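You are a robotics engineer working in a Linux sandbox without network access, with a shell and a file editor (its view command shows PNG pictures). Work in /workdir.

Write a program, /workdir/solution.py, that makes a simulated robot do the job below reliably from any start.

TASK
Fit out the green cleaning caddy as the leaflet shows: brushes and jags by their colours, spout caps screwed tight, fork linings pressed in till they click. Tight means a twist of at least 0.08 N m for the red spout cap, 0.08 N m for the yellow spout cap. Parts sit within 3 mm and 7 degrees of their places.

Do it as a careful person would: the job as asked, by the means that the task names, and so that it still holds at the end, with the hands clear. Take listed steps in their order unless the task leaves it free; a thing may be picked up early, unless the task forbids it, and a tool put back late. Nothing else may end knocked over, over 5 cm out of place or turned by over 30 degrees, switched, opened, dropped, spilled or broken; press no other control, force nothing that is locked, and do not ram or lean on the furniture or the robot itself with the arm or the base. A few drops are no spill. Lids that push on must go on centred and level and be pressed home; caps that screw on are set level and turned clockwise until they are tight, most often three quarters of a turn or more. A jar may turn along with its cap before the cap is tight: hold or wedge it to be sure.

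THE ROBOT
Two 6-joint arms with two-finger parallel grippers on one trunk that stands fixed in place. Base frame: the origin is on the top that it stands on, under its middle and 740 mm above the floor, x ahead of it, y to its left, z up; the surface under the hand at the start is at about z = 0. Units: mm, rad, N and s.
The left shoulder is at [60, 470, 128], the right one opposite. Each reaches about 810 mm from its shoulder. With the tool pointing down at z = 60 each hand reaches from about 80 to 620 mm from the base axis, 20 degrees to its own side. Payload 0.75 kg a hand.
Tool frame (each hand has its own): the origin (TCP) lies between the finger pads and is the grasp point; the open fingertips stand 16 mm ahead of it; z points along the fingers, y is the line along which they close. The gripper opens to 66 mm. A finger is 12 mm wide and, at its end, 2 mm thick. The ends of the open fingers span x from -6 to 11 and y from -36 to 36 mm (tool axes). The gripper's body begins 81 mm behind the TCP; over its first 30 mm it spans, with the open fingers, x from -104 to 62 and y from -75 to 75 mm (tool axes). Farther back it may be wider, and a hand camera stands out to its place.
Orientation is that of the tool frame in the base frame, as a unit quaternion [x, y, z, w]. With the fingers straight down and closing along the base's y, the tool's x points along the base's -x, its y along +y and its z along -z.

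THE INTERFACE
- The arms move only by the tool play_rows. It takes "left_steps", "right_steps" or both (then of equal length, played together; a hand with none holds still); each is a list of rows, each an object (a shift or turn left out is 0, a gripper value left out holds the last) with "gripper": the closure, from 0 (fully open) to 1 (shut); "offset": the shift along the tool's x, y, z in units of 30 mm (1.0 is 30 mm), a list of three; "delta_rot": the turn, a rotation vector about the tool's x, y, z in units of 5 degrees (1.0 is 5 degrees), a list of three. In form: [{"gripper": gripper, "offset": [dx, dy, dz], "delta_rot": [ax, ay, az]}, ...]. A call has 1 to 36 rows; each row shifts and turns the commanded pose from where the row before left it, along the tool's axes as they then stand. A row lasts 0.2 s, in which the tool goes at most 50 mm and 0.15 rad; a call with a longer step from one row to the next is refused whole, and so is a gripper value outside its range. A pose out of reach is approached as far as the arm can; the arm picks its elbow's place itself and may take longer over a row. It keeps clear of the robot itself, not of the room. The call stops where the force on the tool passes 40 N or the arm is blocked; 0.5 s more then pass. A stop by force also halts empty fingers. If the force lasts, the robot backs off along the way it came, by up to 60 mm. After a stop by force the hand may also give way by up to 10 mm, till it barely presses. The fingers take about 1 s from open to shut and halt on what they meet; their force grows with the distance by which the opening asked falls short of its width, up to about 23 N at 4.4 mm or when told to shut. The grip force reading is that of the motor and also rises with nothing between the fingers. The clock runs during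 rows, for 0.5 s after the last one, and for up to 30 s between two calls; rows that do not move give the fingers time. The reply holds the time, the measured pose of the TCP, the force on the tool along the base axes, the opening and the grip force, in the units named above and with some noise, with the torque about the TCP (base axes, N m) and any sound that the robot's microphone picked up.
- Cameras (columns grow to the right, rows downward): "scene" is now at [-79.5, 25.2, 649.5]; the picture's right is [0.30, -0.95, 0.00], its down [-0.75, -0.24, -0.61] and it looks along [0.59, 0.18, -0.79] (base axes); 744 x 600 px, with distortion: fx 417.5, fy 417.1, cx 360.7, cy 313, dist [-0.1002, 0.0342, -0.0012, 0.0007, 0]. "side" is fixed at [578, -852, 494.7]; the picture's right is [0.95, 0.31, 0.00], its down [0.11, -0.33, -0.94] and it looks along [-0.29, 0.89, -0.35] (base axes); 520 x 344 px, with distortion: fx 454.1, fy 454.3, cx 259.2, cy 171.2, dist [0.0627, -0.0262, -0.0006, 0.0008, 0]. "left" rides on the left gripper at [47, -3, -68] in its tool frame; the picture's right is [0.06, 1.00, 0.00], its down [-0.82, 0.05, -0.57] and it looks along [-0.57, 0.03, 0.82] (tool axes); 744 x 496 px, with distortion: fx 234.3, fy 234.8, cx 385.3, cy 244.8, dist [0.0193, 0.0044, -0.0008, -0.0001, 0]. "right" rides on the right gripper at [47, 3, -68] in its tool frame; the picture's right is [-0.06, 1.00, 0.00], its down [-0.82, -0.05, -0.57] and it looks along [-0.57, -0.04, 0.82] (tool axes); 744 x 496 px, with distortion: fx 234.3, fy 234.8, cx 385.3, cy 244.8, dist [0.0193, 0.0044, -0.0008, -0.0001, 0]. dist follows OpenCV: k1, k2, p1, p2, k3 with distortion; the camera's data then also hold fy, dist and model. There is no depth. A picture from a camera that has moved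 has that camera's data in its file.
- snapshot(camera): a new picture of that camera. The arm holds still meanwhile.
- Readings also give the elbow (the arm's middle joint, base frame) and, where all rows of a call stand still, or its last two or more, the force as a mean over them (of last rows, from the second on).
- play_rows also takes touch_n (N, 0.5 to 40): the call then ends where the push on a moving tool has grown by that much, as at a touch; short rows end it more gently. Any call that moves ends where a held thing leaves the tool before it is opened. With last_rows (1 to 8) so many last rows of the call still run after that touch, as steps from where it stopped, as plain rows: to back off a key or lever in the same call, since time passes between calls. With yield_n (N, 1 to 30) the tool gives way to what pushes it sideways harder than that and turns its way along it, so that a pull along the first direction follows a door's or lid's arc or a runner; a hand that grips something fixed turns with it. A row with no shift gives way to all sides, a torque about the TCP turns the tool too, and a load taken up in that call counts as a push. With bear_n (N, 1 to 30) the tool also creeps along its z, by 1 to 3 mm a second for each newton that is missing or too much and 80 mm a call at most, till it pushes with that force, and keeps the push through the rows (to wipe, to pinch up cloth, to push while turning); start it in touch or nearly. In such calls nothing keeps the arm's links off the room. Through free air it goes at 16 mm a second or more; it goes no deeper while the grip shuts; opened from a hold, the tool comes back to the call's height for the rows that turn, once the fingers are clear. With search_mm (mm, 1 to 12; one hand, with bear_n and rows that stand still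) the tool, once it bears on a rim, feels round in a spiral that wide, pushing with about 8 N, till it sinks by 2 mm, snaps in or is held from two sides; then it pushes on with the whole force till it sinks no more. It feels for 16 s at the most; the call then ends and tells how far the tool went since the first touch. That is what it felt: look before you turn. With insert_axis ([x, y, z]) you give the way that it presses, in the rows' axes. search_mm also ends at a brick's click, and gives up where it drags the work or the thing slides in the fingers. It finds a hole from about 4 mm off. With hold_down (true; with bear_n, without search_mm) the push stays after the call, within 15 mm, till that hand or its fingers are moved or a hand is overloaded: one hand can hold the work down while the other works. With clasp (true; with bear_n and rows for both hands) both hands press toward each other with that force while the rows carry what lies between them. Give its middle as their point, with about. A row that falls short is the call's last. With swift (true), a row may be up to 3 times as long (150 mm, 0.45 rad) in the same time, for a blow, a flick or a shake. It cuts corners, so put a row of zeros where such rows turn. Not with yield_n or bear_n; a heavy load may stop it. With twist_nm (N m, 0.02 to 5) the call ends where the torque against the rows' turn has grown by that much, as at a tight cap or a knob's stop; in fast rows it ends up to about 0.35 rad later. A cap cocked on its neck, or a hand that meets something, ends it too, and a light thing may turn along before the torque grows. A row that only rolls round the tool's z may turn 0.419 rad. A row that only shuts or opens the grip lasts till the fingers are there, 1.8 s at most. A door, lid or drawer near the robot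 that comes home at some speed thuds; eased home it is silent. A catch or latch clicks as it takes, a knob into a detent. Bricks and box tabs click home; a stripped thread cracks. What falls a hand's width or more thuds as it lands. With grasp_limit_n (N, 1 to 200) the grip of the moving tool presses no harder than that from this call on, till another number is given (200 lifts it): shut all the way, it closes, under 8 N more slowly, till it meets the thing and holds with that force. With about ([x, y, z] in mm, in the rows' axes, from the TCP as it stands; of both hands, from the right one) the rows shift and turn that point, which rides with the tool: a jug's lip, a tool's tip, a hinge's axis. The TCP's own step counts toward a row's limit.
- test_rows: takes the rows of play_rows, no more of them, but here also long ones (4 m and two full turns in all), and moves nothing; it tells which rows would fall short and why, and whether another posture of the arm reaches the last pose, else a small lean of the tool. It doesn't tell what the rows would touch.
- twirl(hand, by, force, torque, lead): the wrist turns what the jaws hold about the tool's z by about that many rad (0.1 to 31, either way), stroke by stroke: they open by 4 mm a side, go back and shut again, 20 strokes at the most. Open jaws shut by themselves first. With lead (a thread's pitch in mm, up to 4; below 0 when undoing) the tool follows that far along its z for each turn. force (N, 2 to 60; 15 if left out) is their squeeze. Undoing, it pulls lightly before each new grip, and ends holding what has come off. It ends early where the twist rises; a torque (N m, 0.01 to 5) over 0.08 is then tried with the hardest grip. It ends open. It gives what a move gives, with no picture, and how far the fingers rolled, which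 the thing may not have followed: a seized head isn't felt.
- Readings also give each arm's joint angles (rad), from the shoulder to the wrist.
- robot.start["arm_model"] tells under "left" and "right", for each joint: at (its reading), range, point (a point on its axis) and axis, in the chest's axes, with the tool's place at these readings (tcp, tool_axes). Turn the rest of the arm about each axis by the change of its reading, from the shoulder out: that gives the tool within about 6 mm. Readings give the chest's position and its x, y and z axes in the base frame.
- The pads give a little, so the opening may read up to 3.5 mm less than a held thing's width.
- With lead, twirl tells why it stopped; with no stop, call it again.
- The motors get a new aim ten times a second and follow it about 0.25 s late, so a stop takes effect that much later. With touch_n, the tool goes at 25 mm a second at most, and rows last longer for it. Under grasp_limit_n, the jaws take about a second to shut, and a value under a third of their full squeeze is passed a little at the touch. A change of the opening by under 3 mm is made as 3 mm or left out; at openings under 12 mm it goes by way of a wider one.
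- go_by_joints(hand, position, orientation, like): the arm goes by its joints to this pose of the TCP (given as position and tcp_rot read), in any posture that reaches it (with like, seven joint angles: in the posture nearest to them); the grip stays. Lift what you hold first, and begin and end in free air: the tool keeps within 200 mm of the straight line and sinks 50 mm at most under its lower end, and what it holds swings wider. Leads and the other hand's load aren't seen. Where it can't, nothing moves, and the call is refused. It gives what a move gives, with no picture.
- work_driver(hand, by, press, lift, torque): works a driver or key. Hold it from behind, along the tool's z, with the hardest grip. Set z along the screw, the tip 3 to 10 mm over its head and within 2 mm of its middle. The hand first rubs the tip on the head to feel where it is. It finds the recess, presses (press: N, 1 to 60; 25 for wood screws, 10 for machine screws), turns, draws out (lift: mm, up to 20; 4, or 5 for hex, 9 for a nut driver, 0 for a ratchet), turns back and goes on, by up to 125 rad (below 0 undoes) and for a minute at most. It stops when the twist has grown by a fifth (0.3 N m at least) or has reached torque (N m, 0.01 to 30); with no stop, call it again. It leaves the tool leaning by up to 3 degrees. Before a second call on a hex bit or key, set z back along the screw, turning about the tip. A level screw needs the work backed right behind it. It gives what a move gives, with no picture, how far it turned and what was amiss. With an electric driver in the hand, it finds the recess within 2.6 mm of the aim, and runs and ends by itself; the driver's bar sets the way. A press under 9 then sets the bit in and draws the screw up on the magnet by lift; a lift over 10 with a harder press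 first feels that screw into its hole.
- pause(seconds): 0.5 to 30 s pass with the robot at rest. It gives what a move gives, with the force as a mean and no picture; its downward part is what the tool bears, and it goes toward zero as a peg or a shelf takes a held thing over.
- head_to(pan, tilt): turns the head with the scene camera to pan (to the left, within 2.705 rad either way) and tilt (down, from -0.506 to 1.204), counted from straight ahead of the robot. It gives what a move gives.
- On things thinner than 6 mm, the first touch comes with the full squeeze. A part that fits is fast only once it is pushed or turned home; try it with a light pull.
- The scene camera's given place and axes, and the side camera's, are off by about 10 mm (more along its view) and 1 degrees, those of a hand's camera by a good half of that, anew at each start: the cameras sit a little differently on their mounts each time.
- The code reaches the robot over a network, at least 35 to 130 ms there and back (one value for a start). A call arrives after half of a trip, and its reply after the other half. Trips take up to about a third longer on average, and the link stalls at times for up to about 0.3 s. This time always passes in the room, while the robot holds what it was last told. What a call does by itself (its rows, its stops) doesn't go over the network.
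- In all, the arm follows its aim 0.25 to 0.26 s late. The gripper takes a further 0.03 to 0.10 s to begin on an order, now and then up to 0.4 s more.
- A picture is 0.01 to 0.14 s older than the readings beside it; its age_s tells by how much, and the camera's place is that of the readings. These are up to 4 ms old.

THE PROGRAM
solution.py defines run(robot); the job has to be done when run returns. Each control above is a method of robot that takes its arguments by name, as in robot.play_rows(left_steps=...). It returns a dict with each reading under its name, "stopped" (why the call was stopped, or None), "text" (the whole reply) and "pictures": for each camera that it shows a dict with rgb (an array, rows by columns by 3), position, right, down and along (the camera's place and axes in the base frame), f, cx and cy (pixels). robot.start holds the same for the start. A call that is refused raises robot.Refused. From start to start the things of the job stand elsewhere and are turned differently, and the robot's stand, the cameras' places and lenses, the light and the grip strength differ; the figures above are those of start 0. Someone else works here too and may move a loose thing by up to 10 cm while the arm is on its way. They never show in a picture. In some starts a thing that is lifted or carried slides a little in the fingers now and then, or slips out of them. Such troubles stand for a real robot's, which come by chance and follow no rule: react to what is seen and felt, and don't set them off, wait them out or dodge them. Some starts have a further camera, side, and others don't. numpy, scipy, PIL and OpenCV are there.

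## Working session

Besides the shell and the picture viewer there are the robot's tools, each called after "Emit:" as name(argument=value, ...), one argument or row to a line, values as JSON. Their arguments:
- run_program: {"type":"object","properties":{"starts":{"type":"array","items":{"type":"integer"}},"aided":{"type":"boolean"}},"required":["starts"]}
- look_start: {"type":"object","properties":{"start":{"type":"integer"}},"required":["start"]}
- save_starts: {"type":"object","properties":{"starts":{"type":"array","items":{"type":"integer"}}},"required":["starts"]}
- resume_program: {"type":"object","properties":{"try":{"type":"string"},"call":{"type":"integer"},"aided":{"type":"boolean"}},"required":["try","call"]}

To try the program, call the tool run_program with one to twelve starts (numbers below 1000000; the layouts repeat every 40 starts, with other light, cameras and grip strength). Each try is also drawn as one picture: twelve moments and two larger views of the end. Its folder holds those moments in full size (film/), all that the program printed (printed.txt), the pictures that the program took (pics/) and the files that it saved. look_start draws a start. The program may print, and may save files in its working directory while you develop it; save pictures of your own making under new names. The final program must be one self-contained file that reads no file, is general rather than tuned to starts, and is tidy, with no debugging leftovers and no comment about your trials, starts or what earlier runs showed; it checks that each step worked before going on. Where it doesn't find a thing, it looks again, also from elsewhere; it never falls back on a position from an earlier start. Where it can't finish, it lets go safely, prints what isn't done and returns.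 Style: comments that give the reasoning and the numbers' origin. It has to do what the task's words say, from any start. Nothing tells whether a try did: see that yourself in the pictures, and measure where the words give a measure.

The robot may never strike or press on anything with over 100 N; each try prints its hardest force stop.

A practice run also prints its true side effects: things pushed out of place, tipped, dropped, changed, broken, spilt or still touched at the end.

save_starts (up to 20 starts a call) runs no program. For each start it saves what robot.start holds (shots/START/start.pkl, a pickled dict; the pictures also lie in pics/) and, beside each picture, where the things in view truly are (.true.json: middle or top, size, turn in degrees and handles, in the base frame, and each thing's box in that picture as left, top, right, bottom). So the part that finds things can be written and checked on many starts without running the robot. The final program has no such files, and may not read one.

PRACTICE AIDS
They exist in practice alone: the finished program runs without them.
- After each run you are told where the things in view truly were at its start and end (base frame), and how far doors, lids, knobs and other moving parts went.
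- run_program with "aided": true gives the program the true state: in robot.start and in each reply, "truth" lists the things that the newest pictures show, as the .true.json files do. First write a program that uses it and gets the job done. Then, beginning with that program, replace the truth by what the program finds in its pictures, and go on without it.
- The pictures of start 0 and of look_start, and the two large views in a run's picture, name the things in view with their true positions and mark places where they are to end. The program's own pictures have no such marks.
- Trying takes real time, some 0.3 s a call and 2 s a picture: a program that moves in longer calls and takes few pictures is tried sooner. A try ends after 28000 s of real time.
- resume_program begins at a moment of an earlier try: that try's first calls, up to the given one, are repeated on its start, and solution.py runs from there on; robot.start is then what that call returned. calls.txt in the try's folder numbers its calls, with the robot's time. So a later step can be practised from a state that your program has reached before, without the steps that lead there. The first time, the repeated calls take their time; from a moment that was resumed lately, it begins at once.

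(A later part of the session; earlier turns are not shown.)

```bash
cd /workdir; cat src/70_planning.py
```

```text
# ======================================================================================
# Planning: where to look from, how to get there, and which grasps take a part to its place
# ======================================================================================

def raised(pose, height):
    return shift(0, 0, height) @ pose


def backed_off(tool):
    return tool @ shift(0, 0, -STANDOFF)


def posture_cost(arm, tools):
    """Zero for easy postures; it rises toward full stretch, a tight fold and a straight wrist."""
    q = arm.inverse(tools)
    with np.errstate(invalid="ignore"):
        usable = in_range(arm.hand, q, 0.07) & (q[..., 2] > 0.42) & (q[..., 2] < 2.85) & (np.abs(q[..., 3]) < 2.2) & (q[..., 4] > 0.3)
    cost = 3 * np.maximum(0, np.abs(q[..., 2] - 1.65) - 0.75) + 3 * np.maximum(0, 0.6 - q[..., 4])
    return np.where(usable, cost, np.inf)


def arm_gaps(world, arm, q):
    """How far the elbow and the forearm, as balls of 45 mm radius, keep from the room, and the arm from what the robot refuses."""
    elbow, wrist, tools = chain(arm.hand, q)
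    bulge = elbow + 65 * unit(elbow - wrist)  # the upper arm stands out behind the elbow
    balls = apply(arm.base, np.linspace(bulge, wrist, 5).reshape(-1, 3))
    gaps = np.min([solid.distance(apply(inv(pose), balls)) for solid, pose in world.room()], axis=0)
    berth = 2 + gripper(FULL_OPENING).gaps(tools, [(BERTH, shift(*SHOULDER[arm.hand][:2]))], 30)
    barred = [300 * np.abs(q - refused).max(1) - 20 - 5 * len(arm.barred) for refused in arm.barred]
    return np.min([gaps.reshape(5, -1).min(0) - 45, berth] + barred, axis=0)


def within_reach(hand, tool):
    """The pose, drawn in toward the shoulder if the arm would have to stretch out for it."""
    wrist = tool[:3, 3] - HAND * tool[:3, 2] - SHOULDER[hand]
    out = np.hypot(*wrist[:2])
    most = np.sqrt(max(580 ** 2 - wrist[2] ** 2, 1))
    return shift(*(wrist[:2] * min(0, most / out - 1))) @ tool


def route(world, arm, target, body, without=()):
    """Joint angles to pass through so that the body gets to the target well clear of everything.

    The stops to choose from are ways out of each end (up, back, as the arm came) and then random ones.
    The shortest route through them is tested, its first blocked leg struck out, and so on. Near
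    its ends, a route may be as tight as those ends are. If it can, it also passes above all that
    may have been moved since it was last seen.
    """
    obstacles, wanted = world.hazards(without), 14.0 if world.surveyed else 25.0
    ends = np.array([arm.joints, arm.inverse(target)])
    if np.isnan(ends).any():
        raise Setback("a pose is out of reach")
    end_tools = arm.forward(ends)
    end_gaps = np.minimum(body.gaps(end_tools, obstacles, wanted), arm_gaps(world, arm, ends))
    end_needs = np.minimum(0.7 * end_gaps, end_gaps - 1)
    levers = np.array([450, 450, 400, 300, 300, 120])  # mm that the hand moves per rad of each joint

    def lowest(tools):
        return (tools[:, 2, :3] @ body.corners.T).min(1) + tools[:, 2, 3]

    def clear(q, slack):
        tools = arm.forward(q)
        from_ends = (np.abs(tools[:, None, :3] - end_tools[:, :3]) @ (100, 100, 100, 1)).sum(2)
        need = np.minimum(wanted - slack, (end_needs + (0.08 - 0.006 * slack) * from_ends).min(1))
        climbed = lowest(end_tools) - 8 + 0.7 * np.maximum(0, np.linalg.norm(tools[:, None, :2, 3] - end_tools[:, :2, 3], axis=2) - 20)
        high = (slack > 0) | (lowest(tools) > np.minimum(110, climbed.min(1)))
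        return high & (np.minimum(body.gaps(tools, obstacles, wanted), arm_gaps(world, arm, q)) >= need)

    def usable(q):
        q = q[in_range(arm.hand, q, 0.05) & (q[:, 2] > 0.35) & (q[:, 4] > 0.25)]
        return q[clear(q, 0.1)] if len(q) else q

    ways_out = [within_reach(arm.hand, shift(0, 0, up) @ tool @ shift(0, 0, -back)) for tool in end_tools
                for up, back in ((35, 0), (0, 50), (80, 0), (30, 110), (140, 0), (210, 30))]
    ways_out = arm.inverse(np.array(ways_out))
    ways_out[:, 4] = np.minimum(ways_out[:, 4], JOINT_RANGE[arm.hand][4, 1] - 0.1)
    stops, random = np.vstack([ends, usable(np.vstack([ways_out, *arm.trail[:-1]]))]), np.random.default_rng(0)
    for slack in (0, 0.1, 0.1, 3, 6, 9):
        lengths = np.abs((stops[:, None] - stops) * levers).max(2)
        weights, passed = lengths + 30, set()
        for _ in range(25 + len(stops)):
            before = dijkstra(weights, indices=1, return_predecessors=True)[1]
            if before[0] < 0:
                break
            path = [0]
            while path[-1] != 1:
                path.append(before[path[-1]])
            for a, b in sorted(set(zip(path, path[1:])) - passed, key=min):
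                if not clear(np.linspace(stops[a], stops[b], int(lengths[a, b] / 14) + 2), slack).all():
                    weights[a, b] = weights[b, a] = np.inf
                    break
                passed.add((a, b))
            else:
                return list(stops[path])
        mixed = np.take_along_axis(stops, random.integers(len(stops), size=(40, 6)), 0)
        stops = np.vstack([stops, usable(mixed + random.normal(size=(40, 6)) * 70 / levers)[:14]])
    arm.barred.append(ends[1])
    raise Setback("there is no clear way")


def viewpoints(world, arm, target, distance, without=()):
    """Clear poses that have the target that far ahead of the open fingers, with their costs and eyes."""
    leans = [np.zeros(3)] + [rot_z(k * np.pi / 4)[:3, 0] * lean * DEG for k in range(8) for lean in (22, 45)]
    tools = np.array([shift(*target) @ turn(lean) @ rot_z(k * np.pi / 4) @ DOWN @ shift(0.2 * distance, 0, -distance)
                      for lean in leans for k in range(8)])
    costs = posture_cost(arm, tools) + 1.5 * (1 + tools[:, 2, 2])
    tools, costs = tools[np.isfinite(costs)], costs[np.isfinite(costs)]
    if not len(tools):
        return []
    q, eyes = arm.inverse(tools), (tools @ arm.mount)[:, :3, 3]
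    costs += 0.25 * np.abs(q - arm.joints).max(1)
    clear = np.minimum(gripper(FULL_OPENING).gaps(tools, world.hazards(), 30), arm_gaps(world, arm, q)) > 26
    probes = np.add(target, np.vstack([np.eye(3), -np.eye(3)[:2]]) * 8)
    others = world.things(without) + world.room()
    return [(cost + 4 * (1 - in_sight(eye, probes, others, 0).mean()), tool, eye)
            for cost, tool, eye in zip(costs[clear], tools[clear], eyes[clear])]


Pick = collections.namedtuple("Pick", "cost arm grasp tool opening skew lift")


class Plan:
    """The cheapest chain of grasps from wherever a part lies to its place.

    The left arm does the fitting, since only it can stand upright over all of the caddy. A part
    beyond its reach, or lying so that no one grasp suits both ends, is first put down on a free
    spot. With no place given, any free spot will do.
    """

    EXTRA_MOVE = 3.5
    RELEASE = 10.0  # how much wider than the part the fingers open to let go

    def __init__(self, world, arms, part, place=None, goal=None):
        self.world, self.arms, self.part, self.kind, self.place, self.goal = world, arms, part, part.kind, place, goal
        self.to_goal = self.fitting_costs(self.kind.grasps)[0]
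        self.reserved = []  # space that the part is not to be put down in

    def holds(self, poses, grasps, tilt):
        """Tool poses, from above and with the closing line near level, and their pose, grasp and turn."""
        turned, held = poses[:, None] @ self.kind.turns, np.array([grasp.tool for grasp in grasps])
        up = np.einsum("ptj,gjk->pgtk", turned[..., 2, :3], held[:, :3, :3])  # the vertical in the tool's axes
        p, g, t = np.nonzero((up[..., 2] < -0.45) & (np.abs(up[..., 1]) < tilt))
        return turned[p, t] @ held[g], p, g, t

    def tool_costs(self, arm, tools, openings, rise, without=()):
        """The cost of each pose with the way to it along the fingers and the way up from it."""
        back, up = backed_off(tools), raised(tools, rise)
        costs = posture_cost(arm, np.array([tools, back, up])).max(0) + 1.2 * (1 + tools[:, 2, 2]) + 3 * tools[:, 2, 1] ** 2
        gaps = np.where(np.isfinite(costs), 12.0, 0.0)
        if gaps.any():
            postures = arm.inverse(np.array([tools, back])[:, gaps > 0])
            gaps[gaps > 0] = np.min([arm_gaps(self.world, arm, q) for q in postures], axis=0).clip(max=12)
        things = self.world.things([self.part, *without]) + self.world.room()
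        # The fingers may come closer to the ground than to other things: a touch does no harm.
        checks = (tools, self.world.ground(), 3.5), (tools, things, 1), ((tools + back) / 2, things, 0), (back, things, 0), (up, things, 0)
        for opening in np.unique(openings):
            for poses, obstacles, bonus in checks:
                alive = (gaps > 2.5) & (openings == opening)
                gaps[alive] = np.minimum(gaps[alive], gripper(opening).gaps(poses[alive], obstacles, 12) + bonus)
        return np.where(gaps > 2.5, costs + ((12 - gaps) / 6) ** 2, np.inf)

    def costs(self, hand, poses, grasps, rise, tilt):
        """What it costs to put the part at each pose by each grasp, and its best symmetric turn there."""
        tools, p, g, t = self.holds(poses, grasps, tilt)
        openings = np.array([min(FULL_OPENING, grasp.pinch.width + self.RELEASE) for grasp in grasps])
        costs = np.full((len(poses), len(grasps), len(self.kind.turns)), np.inf)
        costs[p, g, t] = self.tool_costs(self.arms[hand], tools, openings[g], rise)
        return costs.min(2), costs.argmin(2)

    def fitting_costs(self, grasps, slack=0.0):
        if self.place is None:
            return np.full(len(grasps), np.inf), None
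        goal = raised(self.goal, self.kind.drop + slack)
        (costs,), (turns,) = self.costs("left", goal[None], grasps, self.place.depth + 12, 0.4)
        for k, grasp in enumerate(grasps):
            blind = max(0, grasp.tool[2, 0])  # the foot leans away from the camera, behind the part
            blind += self.kind.solid.distance((grasp.tool @ self.arms["left"].mount)[:3, 3]) < 30  # the part covers the lens
            costs[k] += grasp.pinch.cost + angle_between(grasp.tool[:3, 2], -EZ) + 2 * blind
            if grasp.pinch.cost == NOT_TO_FIT:
                costs[k] = np.inf
        return costs, turns

    def neighbours(self):
        return self.world.things([self.part]) + self.world.room() + self.reserved

    def spots(self):
        """A few free, level spots, the roomier the better: some that suit both arms, and some for each alone."""
        xy = np.mgrid[110:490:15, -300:660:15].reshape(2, -1).T.astype(float)
        radius = self.kind.solid.radius
        rim = ring(0.7 * radius + 10, 0, sides=8)[:, :2]
        levels = self.world.level((xy[:, None] + np.r_[rim, rim * 0.5]).reshape(-1, 2)).reshape(len(xy), -1)
        level = levels.max(1)
        free = np.min([solid.distance(apply(inv(pose), np.c_[xy, level.clip(0) + 15])) for solid, pose in self.neighbours()], axis=0)
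        good = (levels.min(1) > level - 0.5) & (level > -1) & (level < MAT + 1) & (free > 0.7 * radius + 10)
        xy, level, room = xy[good], level[good], np.minimum(free[good] - radius + 40, 130)
        fan = np.array([turn(rot_z(k * np.pi / 4)[:3, 0] * lean * DEG) @ DOWN for k in range(8) for lean in (15, 40, 60)])
        tools = np.array([shift(*spot, 35) for spot in xy]).reshape(-1, 1, 4, 4) @ fan
        left, right = (np.exp(-posture_cost(self.arms[hand], tools)).mean(1) for hand in HANDS)
        spots = []
        for ease in [left * right] * 4 + [left] * 3 + [right]:
            if (ease * room).any():
                best = (ease * room).argmax()
                spots.append((xy[best], level[best]))
                room = room * np.clip((np.linalg.norm(xy - xy[best], axis=1) - 45) / 60, 0, 1)
        return spots

    def free(self, poses):
        """Those of these poses of the part that keep a finger's breadth from its neighbours, and off the mat's edge."""
        poses = np.reshape(poses, (-1, 4, 4))
        solid = self.kind.solid
        return poses[(solid.gaps(poses, self.neighbours(), 11) > 10) & (solid.gaps(raised(poses, 5), self.world.ground(), 5) > 4)]

    def parking(self):
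        """Poses to put the part down in, the cost from each on, and the cost from each grasp on."""
        poses = self.free([self.kind.laid(orientation, *spot) for spot in self.spots()
                           for park in self.kind.parks for orientation in self.kind.yawed(park)])
        pinches = np.array([grasp.pinch.cost for grasp in self.kind.grasps])
        costs = {hand: self.costs(hand, poses, self.kind.grasps, 20, 0.2)[0] + pinches / 2 for hand in HANDS}
        onward = {"left": self.to_goal, "right": np.full(len(pinches), np.inf)}
        values = self.EXTRA_MOVE * (poses[:, 2, 2] < 0.9)
        for _ in range(4 if self.place else 1):  # a part upside down and out of reach takes that many moves
            if self.place:
                values = self.EXTRA_MOVE + np.min([(costs[hand] + onward[hand]).min(1) for hand in HANDS], axis=0)
            onward = {hand: np.minimum(onward[hand], (costs[hand] + values[:, None]).min(0, initial=np.inf)) for hand in HANDS}
        return poses, values, onward

    def picks(self, spare, skew, lift, without):
        """The ways to take and lift the part with the jaws that much wider than it, each with its grasp's number.

        With a skew, the jaws come at it out of square by that angle, and turn it as they shut.
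        """
        grasps = self.kind.grasps
        tools, _, g, _ = self.holds(self.part.pose[None], grasps, 0.75)
        skews = np.array([turn(skew * rot_y(k * np.pi / 4)[:3, 0]) for k in range(8 if skew else 1)])
        pads = np.array([shift(*grasp.pinch.pad) for grasp in grasps])[g, None]
        tools, g = (tools[:, None] @ pads @ skews @ np.linalg.inv(pads)).reshape(-1, 4, 4), np.repeat(g, len(skews))
        openings = np.array([min(FULL_OPENING, grasp.pinch.width + spare) for grasp in grasps])[g]
        itself, lift = [(self.kind.solid, self.part.pose)], lift + self.world.sunk(self.part)
        for arm in self.arms.values():
            costs = self.tool_costs(arm, tools, openings, lift, without)
            for k in np.flatnonzero(np.isfinite(costs)):
                if not skew or gripper(openings[k]).gaps(np.array([tools[k], tools[k] @ shift(0, 0, -15)]), itself, 3).min() > 2:
                    cost = costs[k] + grasps[g[k]].pinch.cost / 2 + 0.08 * abs(arm.inverse(tools[k])[5])
                    cost += 2.0 * sum(tools[k, :3, :3].ravel() @ tried[:3, :3].ravel() > 2.8 for tried in self.part.shunned)
                    yield g[k], Pick(cost, arm, grasps[g[k]], tools[k], openings[k], skew, lift)

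    def pick(self, keep=None, without=()):
        """The best way to take the part from where it is now, or None; `keep` is the way under way."""
        best, best_cost = None, np.inf
        # Where it is tight the jaws open less, under the leaflet they lift less, and in a corner they come askew.
        for spare, skew, lift, extra in ((self.kind.spare, 0, 18, 0), (9, 0, 18, 0.8), (9, 0, 8, 4), (22, 10, 18, 5), (22, 18, 18, 7), (30, 28, 18, 10)):
            if best_cost < extra + self.to_goal.min():
                break
            for k, pick in sorted(self.picks(spare, skew * DEG, lift, without), key=lambda pair: pair[1].cost + self.to_goal[pair[0]]):
                cost = pick.cost + extra - 1.0 * (keep is not None and pick.tool[:3, :3].ravel() @ keep.tool[:3, :3].ravel() > 2.95)
                onward = self.to_goal[k] if pick.arm.hand == "left" else np.inf
                if self.place is None or min(cost + onward, best_cost) > cost + self.EXTRA_MOVE + self.to_goal.min():
                    onward = self.parking[2][pick.arm.hand][k]
                if cost + onward < best_cost:
                    best, best_cost = pick, cost + onward
        return best and best._replace(cost=best_cost)

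    def hindrance(self):
        """A plan to move aside the loose neighbour that is most in the hand's way, if that helps."""
        loose = [part for part in self.world.parts if part is not self.part and part.pose is not None and part.place is None
                 and self.world.sunk(part) < MAT + 1]
        pick = self.pick(without=loose)
        if pick is None or not loose:
            return None
        hand, tools = gripper(pick.opening), np.array([pick.tool, backed_off(pick.tool), raised(pick.tool, pick.lift)])
        aside = Plan(self.world, self.arms, min(loose, key=lambda part: hand.gaps(tools, [(part.kind.solid, part.pose)], 50).min()))
        aside.reserved = [(hand, raised(tool, -20)) for tool in tools[:2]]
        return aside

    def destination(self, arm, may_fit=True):
        """Where to take the part, held as it is: (pose, whether that is its place).

        Where it sits deeper in the fingers than planned, it is let go a little short of the ground.
        """
        grasp = Grasp(inv(arm.grip), arm.pinch)
        fitting, turns = np.inf, None
        for slack in (0, 3) if arm.hand == "left" and may_fit else ():
            if not np.isfinite(fitting):
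                (fitting,), turns = self.fitting_costs([grasp], slack)
        for slack in () if fitting <= self.EXTRA_MOVE + self.to_goal.min() < np.inf else (0, 3, 10):
            poses, values, _ = self.parking
            costs, parked_turns = self.costs(arm.hand, raised(poses, slack), [grasp], 20, 0.35 + 0.04 * slack)
            totals = costs[:, 0] + np.minimum(values, 100)
            if totals.min(initial=np.inf) < fitting:
                k = totals.argmin()
                return poses[k] @ self.kind.turns[parked_turns[k, 0]], False
        if np.isfinite(fitting):
            return self.goal @ self.kind.turns[turns[0]], True
        return self.last_resort(arm), False

    def last_resort(self, arm):
        """A pose on a free spot for a part that can't be put down so that it stays: the lowest, to topple least."""
        poses = self.free([self.kind.laid(rot_z(k * np.pi / 4) @ DOWN @ rot_y(lean * DEG) @ arm.grip, xy, level + 2)
                           for xy, level in self.spots() for k in range(8) for lean in range(-60, 61, 20)])
        openings = np.full(len(poses), min(FULL_OPENING, arm.pinch.width + self.RELEASE))
        costs = self.tool_costs(arm, poses @ inv(arm.grip), openings, 20) + (poses @ np.r_[self.kind.solid.centre, 1])[:, 2] / 5
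        if not np.isfinite(costs).any():
            raise Setback(f"there is nowhere to put the {self.kind.name}")
        return poses[costs.argmin()]
```

```bash
cd /workdir; cat src/80_bench.py src/90_job.py
```

```text
# ======================================================================================
# Moving the hands about and looking over the bench
# ======================================================================================

class Bench:
    # Spots (caddy frame) whose pictures together cover the mat and the table round it.
    SPOTS = [(60, -330), (230, -320), (-140, -300), (-150, -80), (130, -80), (130, 80), (-150, 150), (0, 310), (150, 350), (0, 0)]

    def __init__(self, robot):
        self.robot = robot
        self.arms = {hand: Arm(robot, hand) for hand in HANDS}
        self.world = None

    def go(self, arm, target):
        """Takes a hand to a pose by a clear way, with the other one out of it."""
        for other in self.arms.values():
            if other is not arm:
                self.rest(other)
        self.travel(arm, target)

    def rest(self, arm):
        home = shift(300, 0.9 * SHOULDER[arm.hand][1] - 20, 270) @ DOWN
        if apart(arm.tool, home)[0] > 90:
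            self.travel(arm, home)

    def travel(self, arm, target):
        if arm.adrift:
            arm.anchor()
        body = gripper(round(arm.width))
        if arm.held:
            body = Solid(body.pieces + arm.held.kind.solid.moved(arm.grip).pieces)
        reply = arm.travel(route(self.world, arm, target, body))
        self.check_hold(arm)
        if reply["stopped"]:
            raise Setback("the arm was stopped on its way")

    def check_hold(self, arm):
        """The fingers run together when a part leaves them."""
        if arm.held and arm.width < max(0.5 * arm.pinch.width, arm.pinch.width - 12):
            part, arm.held = arm.held, None
            part.last_seen = np.r_[arm.tool[:2, 3], MAT]
            raise Setback(f"the {part.kind.name} slipped out of the fingers")

    def look(self, arm, about=()):
        """A picture, and all that it tells about the arm, what it holds and the parts other than these."""
        view = self.world.prepare(arm.look())
        if self.world.surveyed:
            carried = [(arm.held.kind.solid, arm.tool @ arm.grip)] if arm.held else []
            self.world.survey.trim(view, [thing for thing in self.world.things() if thing[0] is not CADDY] + carried)
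            if arm.held:
                self.world.refit_grip(view)
            self.world.review(view, about)
        return view

    def look_at(self, target, distance, eyes=(), about=()):
        """A picture of a spot, by whichever hand has the best view unlike those from these eyes."""
        choices = [(cost + 3 * sum(angle_between(eye - target, used - target) < 30 * DEG for used in eyes), arm, tool)
                   for arm in self.arms.values() for cost, tool, eye in viewpoints(self.world, arm, target, distance, about)]
        for _, arm, tool in sorted(choices, key=lambda choice: choice[0])[:3]:
            with contextlib.suppress(Setback):
                self.go(arm, tool)
                if arm.width < FULL_OPENING - 3:
                    arm.open_to(FULL_OPENING)
                return self.look(arm, about)
        return None

    def survey(self):
        """Finds the caddy, calibrates both arms on it and finds the parts."""
        caddy = find_caddy(self.robot.start["pictures"]["scene"])
        for pan in (0.3, 0.8, -0.2, -0.7, 0.3):
            if caddy is None:
                self.robot.head_to(pan=pan, tilt=0.95)
                caddy = find_caddy(self.robot.snapshot(camera="scene")["pictures"]["scene"])
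        if caddy is None:
            raise Setback("the caddy is nowhere to be seen")
        world = self.world = World(Survey(self.arms, caddy), list(leaflet()))
        views = [view for arm in self.arms.values() for view in self.calibrate(arm)]
        for view in self.sweep(170, []):
            world.survey.sight(view)
            views.append(view)
        for view in views:
            view.camera = view.arm.camera(view.q)
            world.prepare(view)
        note("survey", len(world.survey.sightings), pose_text(truth_caddy() @ inv(world.caddy)))  # DEV
        world.detect(views, world.parts)
        eyes = [view.eye for view in views]
        for view in self.sweep(120, eyes) if world.lost() else ():
            views = views[-15:] + [view]
            world.detect([view], world.lost())
            if not world.lost():
                break
        world.detect(views, world.lost())
        world.surveyed = True

    def calibrate(self, arm):
        """Views the caddy from postures that differ as much as they can, until six views have told."""
        survey, views, used = self.world.survey, [], []
        corners = apply(self.world.caddy, CADDY.corners[::3])
        tools = np.array([tool for y in (-330, -220, -110, 0, 110) for distance in (130, 200)
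                          for cost, tool, _ in viewpoints(self.world, arm, apply(self.world.caddy, (0, y, DECK)), distance) if cost < 6])
        seen = np.einsum("nij,kj->nki", inv(tools @ arm.mount), np.c_[corners, np.ones(len(corners))])
        in_picture = ((np.abs(seen[..., 0]) < 1.4 * seen[..., 2]) & (np.abs(seen[..., 1] + 0.3 * seen[..., 2]) < 0.65 * seen[..., 2])).mean(1)
        costs = 6 * (1 - in_picture) + np.linalg.norm(seen[..., :3], axis=2).mean(1) / 80 + posture_cost(arm, tools)
        q = arm.inverse(tools)
        for _ in range(12):
            novelty = np.min([np.linalg.norm((q - other) * (1, 1, 1, 1.5, 1.5, 0.6), axis=1) for other in used], axis=0) if used else 0
            k = np.argmin(costs + 0.2 * np.abs(q - arm.joints).max(1) - 2 * np.minimum(novelty, 1.3) + (0 if used else 8 * tools[:, 2, 2]))
            costs[k] = np.inf
            with contextlib.suppress(Setback):
                self.go(arm, tools[k])
                views.append(arm.look())
                if not arm.mounted:
                    arm.calibrate_mount(views[-1])
                used.append(q[k])
                survey.sight(views[-1])
            if survey.count(arm) == 6:
                return views
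        raise Setback(f"the {arm.hand} hand's camera can't make out the caddy")

    def sweep(self, distance, eyes, spots=None):
        """Pictures of the whole bench, one by one, taken from other sides than these eyes."""
        for spot in spots or self.SPOTS:
            view = self.look_at(apply(self.world.caddy, (*spot, 30)), distance, eyes)
            if view:
                eyes.append(view.eye)
                yield view

    def find(self, part):
        """Looks for a lost part: round where it was last, then further and further off."""
        last, eyes, views = apply(inv(self.world.caddy), part.last_seen)[:2], [], []
        spots = [last, last] + sorted(self.SPOTS, key=lambda spot: np.linalg.norm(last - spot))
        for view in itertools.chain(self.sweep(170, eyes, spots), self.sweep(110, eyes, spots)):
            views = views[-3:] + [view]
            self.world.detect(views, self.world.lost())
            if part.pose is not None:
                return
        raise Setback(f"the {part.kind.name} can't be found")
# ======================================================================================
# The job
# ======================================================================================

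class Job(Bench):
    HOVER = 9.0  # how far over its place's rim a part waits while the camera checks it
    PUSH = 4.0  # N; the force reading is good to about 1.5 N
    SHOVE = 11.0  # N sideways; the caddy slides from about 15
    TOUCH = 12.0  # N; the joints' friction alone would set off a lighter stop

    def __init__(self, robot):
        super().__init__(robot)
        self.fitted = {}  # the part in each finished place, by the place's name

    def goal(self, place):
        return (self.fitted[place.host].pose if place.host else self.world.caddy) @ place.pose

    def reach(self, arm, target):
        """Moves in gently, and once more after a stop; tells if the tool has got there."""
        for _ in range(2):
            if not arm.approach(target, self.TOUCH)["stopped"]:
                break
        return apart(arm.tool, target)[0] < 4

    # ---- taking a part and putting it down

    def take(self, plan):
        """Stands off the part until a picture from there leaves the plan as it is, then grips and lifts it."""
        part, pick, seen = plan.part, None, False
        for _ in range(6):
            pick = plan.pick(pick)
            if pick is None:
                return None
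            arm = pick.arm
            note("pick", part.kind.name, arm.hand, "%.1f" % pick.cost, pose_text(pick.tool), pick.grasp.pinch.point, pick.opening, "skew%d" % round(pick.skew / DEG))  # DEV
            off, turned = apart(arm.tool, backed_off(pick.tool))
            if seen and off < 10 and turned < 12 * DEG and abs(arm.width - pick.opening) < 4:
                break
            seen = self.stand_off(part, pick)
        part.shunned.append(pick.tool)
        try:
            self.close_in(part, pick)
            self.grip(arm, part, pick)
        except Setback:
            if not arm.held:
                arm.withdraw(arm.tool)
            raise
        return arm

    def stand_off(self, part, pick):
        arm = pick.arm
        if arm.width > pick.opening + 2:
            arm.open_to(pick.opening)
        self.go(arm, backed_off(pick.tool))
        if arm.width < pick.opening - 2:
            arm.open_to(pick.opening)
        if not self.world.confirm(part, self.look(arm, [part])):
            part.shunned.append(pick.tool)
            raise Setback(f"the {part.kind.name} is no longer where it was")
        return True

    def close_in(self, part, pick):
        """Brings the open fingers round the part, and centres them on it by one more picture."""
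        arm, on_part, expected = pick.arm, inv(part.pose) @ pick.tool, part.pose
        arm.line(backed_off(pick.tool))
        arrived = self.reach(arm, pick.tool)
        note("  at part", vtext(unstep(inv(pick.tool) @ arm.tool)))  # DEV
        if not arrived or not self.world.confirm(part, self.look(arm, [part])):
            raise Setback(f"the fingers did not get round the {part.kind.name}")
        target = part.kind.spun_like(part.pose, expected) @ on_part
        note("  shifted", vtext(unstep(inv(pick.tool) @ target)))  # DEV
        if apart(target, pick.tool)[0] > 6:
            raise Setback(f"the {part.kind.name} has moved")
        arm.settle(nudged(pick.tool, np.r_[target[:3, 3] - pick.tool[:3, 3], 0, 0, 0]), 0.9, tries=2)

    def grip(self, arm, part, pick):
        pinch, pose = pick.grasp.pinch, part.kind.spun_like(part.pose, pick.tool @ inv(pick.grasp.tool))
        arm.open_to(0)
        part.views, part.last_seen = [], part.middle
        note("  shut %.1f of %.1f" % (arm.width, pinch.width), vtext(unstep(inv(pose) @ arm.tool @ inv(pick.grasp.tool))))  # DEV
        if not -5 < arm.width - pinch.width < 2.5 + 25 * pick.skew:
            arm.open_to(pick.opening)
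            raise Setback(f"the fingers did not close on the {part.kind.name} as they should")
        # The pads draw the part to the middle between them and square it with their faces.
        grip = inv(arm.tool) @ pose
        point, line = apply(grip, pinch.point), grip[:3, :3] @ pinch.axis
        square = swing(line, EY * np.sign(line[1]))
        arm.held, arm.strained, part.pose = part, False, None
        arm.pinch = pinch._replace(cost=NOT_TO_FIT) if pick.skew else pinch
        arm.grip = arm.taken = shift(*point * (1, 0, 1)) @ turn(square) @ shift(*-point) @ grip
        arm.line(raised(arm.tool, pick.lift), 8, learn=0)
        self.check_hold(arm)
        part.shunned = []

    def let_go(self, arm):
        """Opens the fingers with the arm relaxed, so that it doesn't spring, and backs off."""
        part, here = arm.held, arm.tool
        arm.anchor()
        arm.open_to(arm.pinch.width + Plan.RELEASE)
        part.pose, part.lean, part.views, arm.held = here @ arm.grip, LOOSE, [], None
        note("  released", vtext(unstep(inv(here) @ arm.tool)))  # DEV
        arm.withdraw(here)

    def put_down(self, arm, pose):
        part = arm.held
        self.go(arm, raised(pose, 20) @ inv(arm.grip))
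        self.look(arm)
        self.reach(arm, raised(part.kind.spun_like(pose, arm.tool @ arm.grip), -1) @ inv(arm.grip))
        self.check_hold(arm)
        self.let_go(arm)
        self.world.confirm(part, self.look(arm, [part]))

    def make_room(self, plan):
        """Moves aside a neighbour that keeps the fingers from the part."""
        aside = plan.hindrance()
        if aside is None:
            raise Setback(f"the {plan.kind.name} can't be gripped where it lies")
        note("hindrance", aside.kind.name)  # DEV
        arm = self.take(aside)
        if arm is None:
            raise Setback(f"the {aside.kind.name} can't be moved away from the {plan.kind.name}")
        self.put_down(arm, aside.destination(arm)[0])

    # ---- fitting a part

    def shortfall(self, arm, place):
        """The held part's shift and turn away from its place."""
        held = arm.tool @ arm.grip
        return difference(held, place.kind.spun_like(self.goal(place), held))

    def sight_place(self, arm, place):
        """The tool's pose with the held part in its place, from a fresh picture of both."""
        view = self.look(arm)
        if place.host:
            self.world.refit_seated(self.fitted[place.host], view)
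        return place.kind.spun_like(self.goal(place), arm.tool @ arm.grip) @ inv(arm.grip)

    def feel_in(self, arm, place, target):
        """Lowers the held part with a light push. Wherever it is held up, it wipes round in a growing spiral.

        The holes have no chamfer and 0.4 to 0.6 mm of play, while pictures and joints err by a
        millimetre or two. A harder push would swing the part in the fingers. Tells if it got down.
        """
        # Friction holds the part back by some 3.5 mm of the spiral's radius. One held far from its foot swings instead.
        foot, widest = arm.grip[:3, 3], 3.1 if place.kind.slender else 5.1 if arm.pinch.point[2] > 35 else 9.0

        def offset():
            return apply(arm.tool, foot) - apply(target, foot)

        centre, level, radius, angle, rim = np.zeros(3), offset()[2], 0.0, 0.0, None
        while radius < (1.1 if offset()[2] < min(4, place.depth - 4.5) else widest):
            before, bearing = offset()[2], arm.force[2] > self.PUSH / 2
            if before < (place.kind.drop or -5):
                return True
            level = max(level - np.clip((0.45 if radius else 0.9) * (self.PUSH - arm.force[2]), -2, 3.5), before - 8)
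            middle = centre + level * EZ + bearing * (level - before) * (arm.yielding(foot) - EZ)
            turns = np.linspace(angle, angle + np.pi, max(5, round(radius)))[1:] if radius else [angle] * 2
            arm.wipe([shift(*middle + radius * rot_z(each)[:3, 0]) @ target for each in turns])
            self.check_hold(arm)
            note("    feel r%.1f level %.1f" % (radius, level), offset(), arm.force)  # DEV
            angle = turns[-1]
            if before - offset()[2] > 1.3 and arm.force[2] < self.PUSH:
                # Sunk after a wipe, the hand is where the hole holds it, unless the part swings.
                found = centre + (0.5 if place.kind.slender else 1) * (offset() * (1, 1, 0) - centre) * (radius > 0)
                centre, radius = found * min(1, min(0.8 * widest, 5) / max(np.linalg.norm(found), 0.1)), 0.0
            elif np.hypot(*arm.force[:2]) > self.SHOVE:
                break
            else:
                rim, radius = offset()[2] if rim is None else rim, max(radius + max(0.4, widest / 13), 1.0)
        bottom = min(4 + place.kind.drop, place.depth - 3.5)
        return offset()[2] < bottom or rim is not None and rim - offset()[2] > place.depth - 3

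    def insert(self, arm, place, pose):
        self.go(arm, raised(pose, place.depth + self.HOVER) @ inv(arm.grip))
        arm.sounds = ""
        for _ in range(4):
            target = self.sight_place(arm, place)
            arm.line(raised(target, place.depth + 4), 4)
            arm.settle(raised(target, place.depth + 4), 0.8, arm.grip[:3, 3], 2)
            down = self.feel_in(arm, place, target)
            note("  down", down, vtext(self.shortfall(arm, place)), arm.force)  # DEV
            if self.click_home(arm, down) if place.fix == "click" else down:
                return
            arm.strained = True
            arm.line(raised(target, place.depth + self.HOVER), 5, learn=0)
            self.check_hold(arm)
        raise Setback(f"the {place.name} does not go in")

    def click_home(self, arm, down):
        """Once the part is down, presses ever harder, up to what a push fit may take. Tells if it has clicked."""
        for force in (18, 25, 30):
            if down and "snap" not in arm.sounds:
                arm.press(force)
                note("  click", force, arm.force, arm.sounds)  # DEV
        return "snap" in arm.sounds

    def over_cap(self, place):
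        """The tool's poses, all round, for turning a cap that sits on its neck."""
        return np.array([shift(*self.goal(place)[:3, 3] + 20 * EZ) @ rot_z(k * np.pi / 12) @ DOWN for k in range(24)])

    def twirl(self, arm, place, rolled, **how):
        """One go at a cap, freshly centred, since the hand drifts as it twirls: how far it rolled, and why it ended."""
        tools = raised(self.over_cap(place), -min(2, rolled / 5))
        target = tools[np.abs(arm.inverse(tools)[:, 5]).argmin()]
        arm.line(target, 8)
        arm.settle(target, 0.8)
        reply = arm.call("twirl", hand=arm.hand, **how)
        arm.adrift = True
        note("  twirl %.2f" % reply["fingers rolled"], reply["strokes"], vtext(difference(arm.tool, target)), reply["left_ft_torque"], arm.width, arm.sounds)  # DEV
        return abs(reply["fingers rolled"]), reply["stopped"] or ""

    def screw_tight(self, arm, part, place):
        """Turns a cap that sits on its neck, from straight above; the square pocket holds the bottle.

        The cap counts as tight when a second go, freshly gripped, meets the full twist at once as
        well. One that jams early, or never gets tight, is undone, so that it can be lifted off.
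        """
        tools = self.over_cap(place)
        arm.open_to(26.7 + place.kind.spare)
        self.go(arm, backed_off(tools[np.abs(arm.inverse(tools)[:, 5]).argmin()]))
        self.world.refit_seated(self.fitted[place.host], self.look(arm, [part]))
        stops, rolled = 0, 0.0
        for _ in range(9):
            roll, end = self.twirl(arm, place, rolled, by=5.0, force=15, torque=CAP_TWIST, lead=CAP_PITCH)
            rolled += roll
            stops = 1 + stops * (roll < 1.2) if "twist" in end else 0
            if stops == 2 or "nothing" in end:
                break
        tight = stops == 2 and rolled > 2.5 * np.pi  # the thread is two turns long
        for left in () if tight or "nothing" in end else np.arange(min(rolled, 14) + 2, 0, -5):
            self.twirl(arm, place, left, by=-5.0, force=25, torque=1.0)
        arm.open_to(26.7 + place.kind.spare)
        arm.withdraw(arm.tool)
        return tight

    def inspect(self, part, place, view):
        """Whether the picture has the part in its place. The hand has felt how deep it went; a picture errs by some mm."""
        goal = place.kind.spun_like(self.goal(place), part.pose)
        matches = [self.world.rate(part, [view], goal, lean, reaches, 250, True) for lean, reaches in ((LEVEL, (4, 3)), (LOOSE, (8, 6, 4, 3)))]
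        for match in matches:
            off = difference(match.pose, goal)
            note("  inspect %.2f" % match.score, vtext(off), show(part, match))  # DEV
            if match.score > max(FOUND - 0.05, best_of(matches).score - 0.12) and np.linalg.norm(off[:3]) < 6 and np.linalg.norm(off[3:5]) < 6 * DEG:
                return True
        return False

    def advance(self, part, place):
        """Moves the part one step on: to a free spot or into its place. Tells if it is there now."""
        if part.pose is None:
            self.find(part)
        plan = Plan(self.world, self.arms, part, place, self.goal(place))
        arm = self.take(plan)
        if arm is None:
            self.make_room(plan)
            return False
        pose, there = plan.destination(arm)
        note("carry", there, pose_text(pose), pose_text(pose @ inv(arm.grip)))  # DEV
        if not there:
            self.put_down(arm, pose)
            return False
        self.insert(arm, place, pose)
        self.let_go(arm)
        view = self.look(arm, [part])
        if place.fix != "click" and not self.inspect(part, place, view):
            self.world.confirm(part, view)
            raise Setback(f"the {place.name} does not sit in its place")
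        part.pose = place.kind.spun_like(self.goal(place), part.pose)
        if place.fix == "screw" and not self.screw_tight(arm, part, place):
            raise Setback(f"the {place.name} does not get tight")
        return True

    def empty_hands(self, place=None):
        """After a setback the hands put down what they hold, if they can so that it gets on toward this place."""
        for arm in self.arms.values():
            if arm.held:
                onward = (place, self.goal(place)) if place and arm.held.kind is place.kind else ()
                self.put_down(arm, Plan(self.world, self.arms, arm.held, *onward).destination(arm, False)[0])

    def workable(self, place):
        """Whether the place's host is in, and the hand has room to turn a cap."""
        if place.host and place.host not in self.fitted:
            return False
        others = self.world.things([part for part in self.world.parts if not part.place or part.place.name == place.host])
        return place.fix != "screw" or gripper(FULL_OPENING).gaps(self.over_cap(place), others, 5).min() > 2

    def fill(self, place):
        """Works at one place until it is filled or has had too many setbacks."""
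        spare = [part for part in self.world.parts if part.kind is place.kind and not part.place]
        part = min(spare, key=lambda part: np.inf if part.pose is None else np.linalg.norm(part.middle - self.goal(place)[:3, 3]))
        for arm in self.arms.values():
            arm.barred = []
        setbacks = 0
        for _ in range(20):
            try:
                self.empty_hands(place)
                if self.advance(part, place):
                    part.place, self.fitted[place.name] = place, part
                    return
            except (Setback, self.robot.Refused) as setback:
                note("SETBACK", setback)  # DEV
                setbacks += 1
                if setbacks == 10:
                    print(f"Giving up on the {place.name}: {setback}.")
                    return

    def still_there(self, part, views):
        """Whether a fitted part shows in its place: in these pictures, or else in closer ones."""
        top, eyes = part.middle + 0.5 * part.kind.solid.radius * EZ, []
        for _ in range(4):
            chosen = self.world.best_views(part, top, views)
            score = self.world.rate(part, chosen, part.pose, LOOSE, expected=True).score if chosen else 0
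            note("  final", part.place.name, len(chosen), "%.2f" % score)  # DEV
            if score > FOUND - 0.1:
                return True
            view = self.look_at(top, 120, eyes, [part]) if len(eyes) < 3 else None
            if view is None:
                break
            views, eyes = [view], eyes + [view.eye]
        return len(eyes) < 2

    def review_caddy(self):
        """Looks over the finished places, and strikes off any whose part is gone."""
        views = list(self.sweep(190, [], [(0, 130), (0, 0), (0, -130)]))
        for name, part in list(self.fitted.items()):
            if not self.still_there(part, views):
                part.last_seen, part.pose, part.place = part.middle, None, None
                del self.fitted[name]

    def persist(self, action):
        """Has a few goes at something that a setback should not end."""
        for _ in range(4):
            with contextlib.suppress(Setback, self.robot.Refused):
                return action()

    def missing(self):
        return [place for place in chosen_places(self.world.places) if place.name not in self.fitted]

    def run(self):
        try:
            self.survey()
        except Setback as setback:
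            print(f"Nothing is done: {setback}.")
            return
        for _ in range(2):
            for place in self.missing():
                if self.workable(place):
                    note("=====", place.name)  # DEV
                    self.fill(place)
            self.persist(self.empty_hands)
            self.persist(self.review_caddy)
            if not self.missing():
                break
        for arm in self.arms.values():
            self.persist(functools.partial(self.rest, arm))
        print("Not done: " + ", ".join(place.name for place in self.missing()) if self.missing() else "The caddy is fitted out.")


def run(robot):
    Job(robot).run()
```

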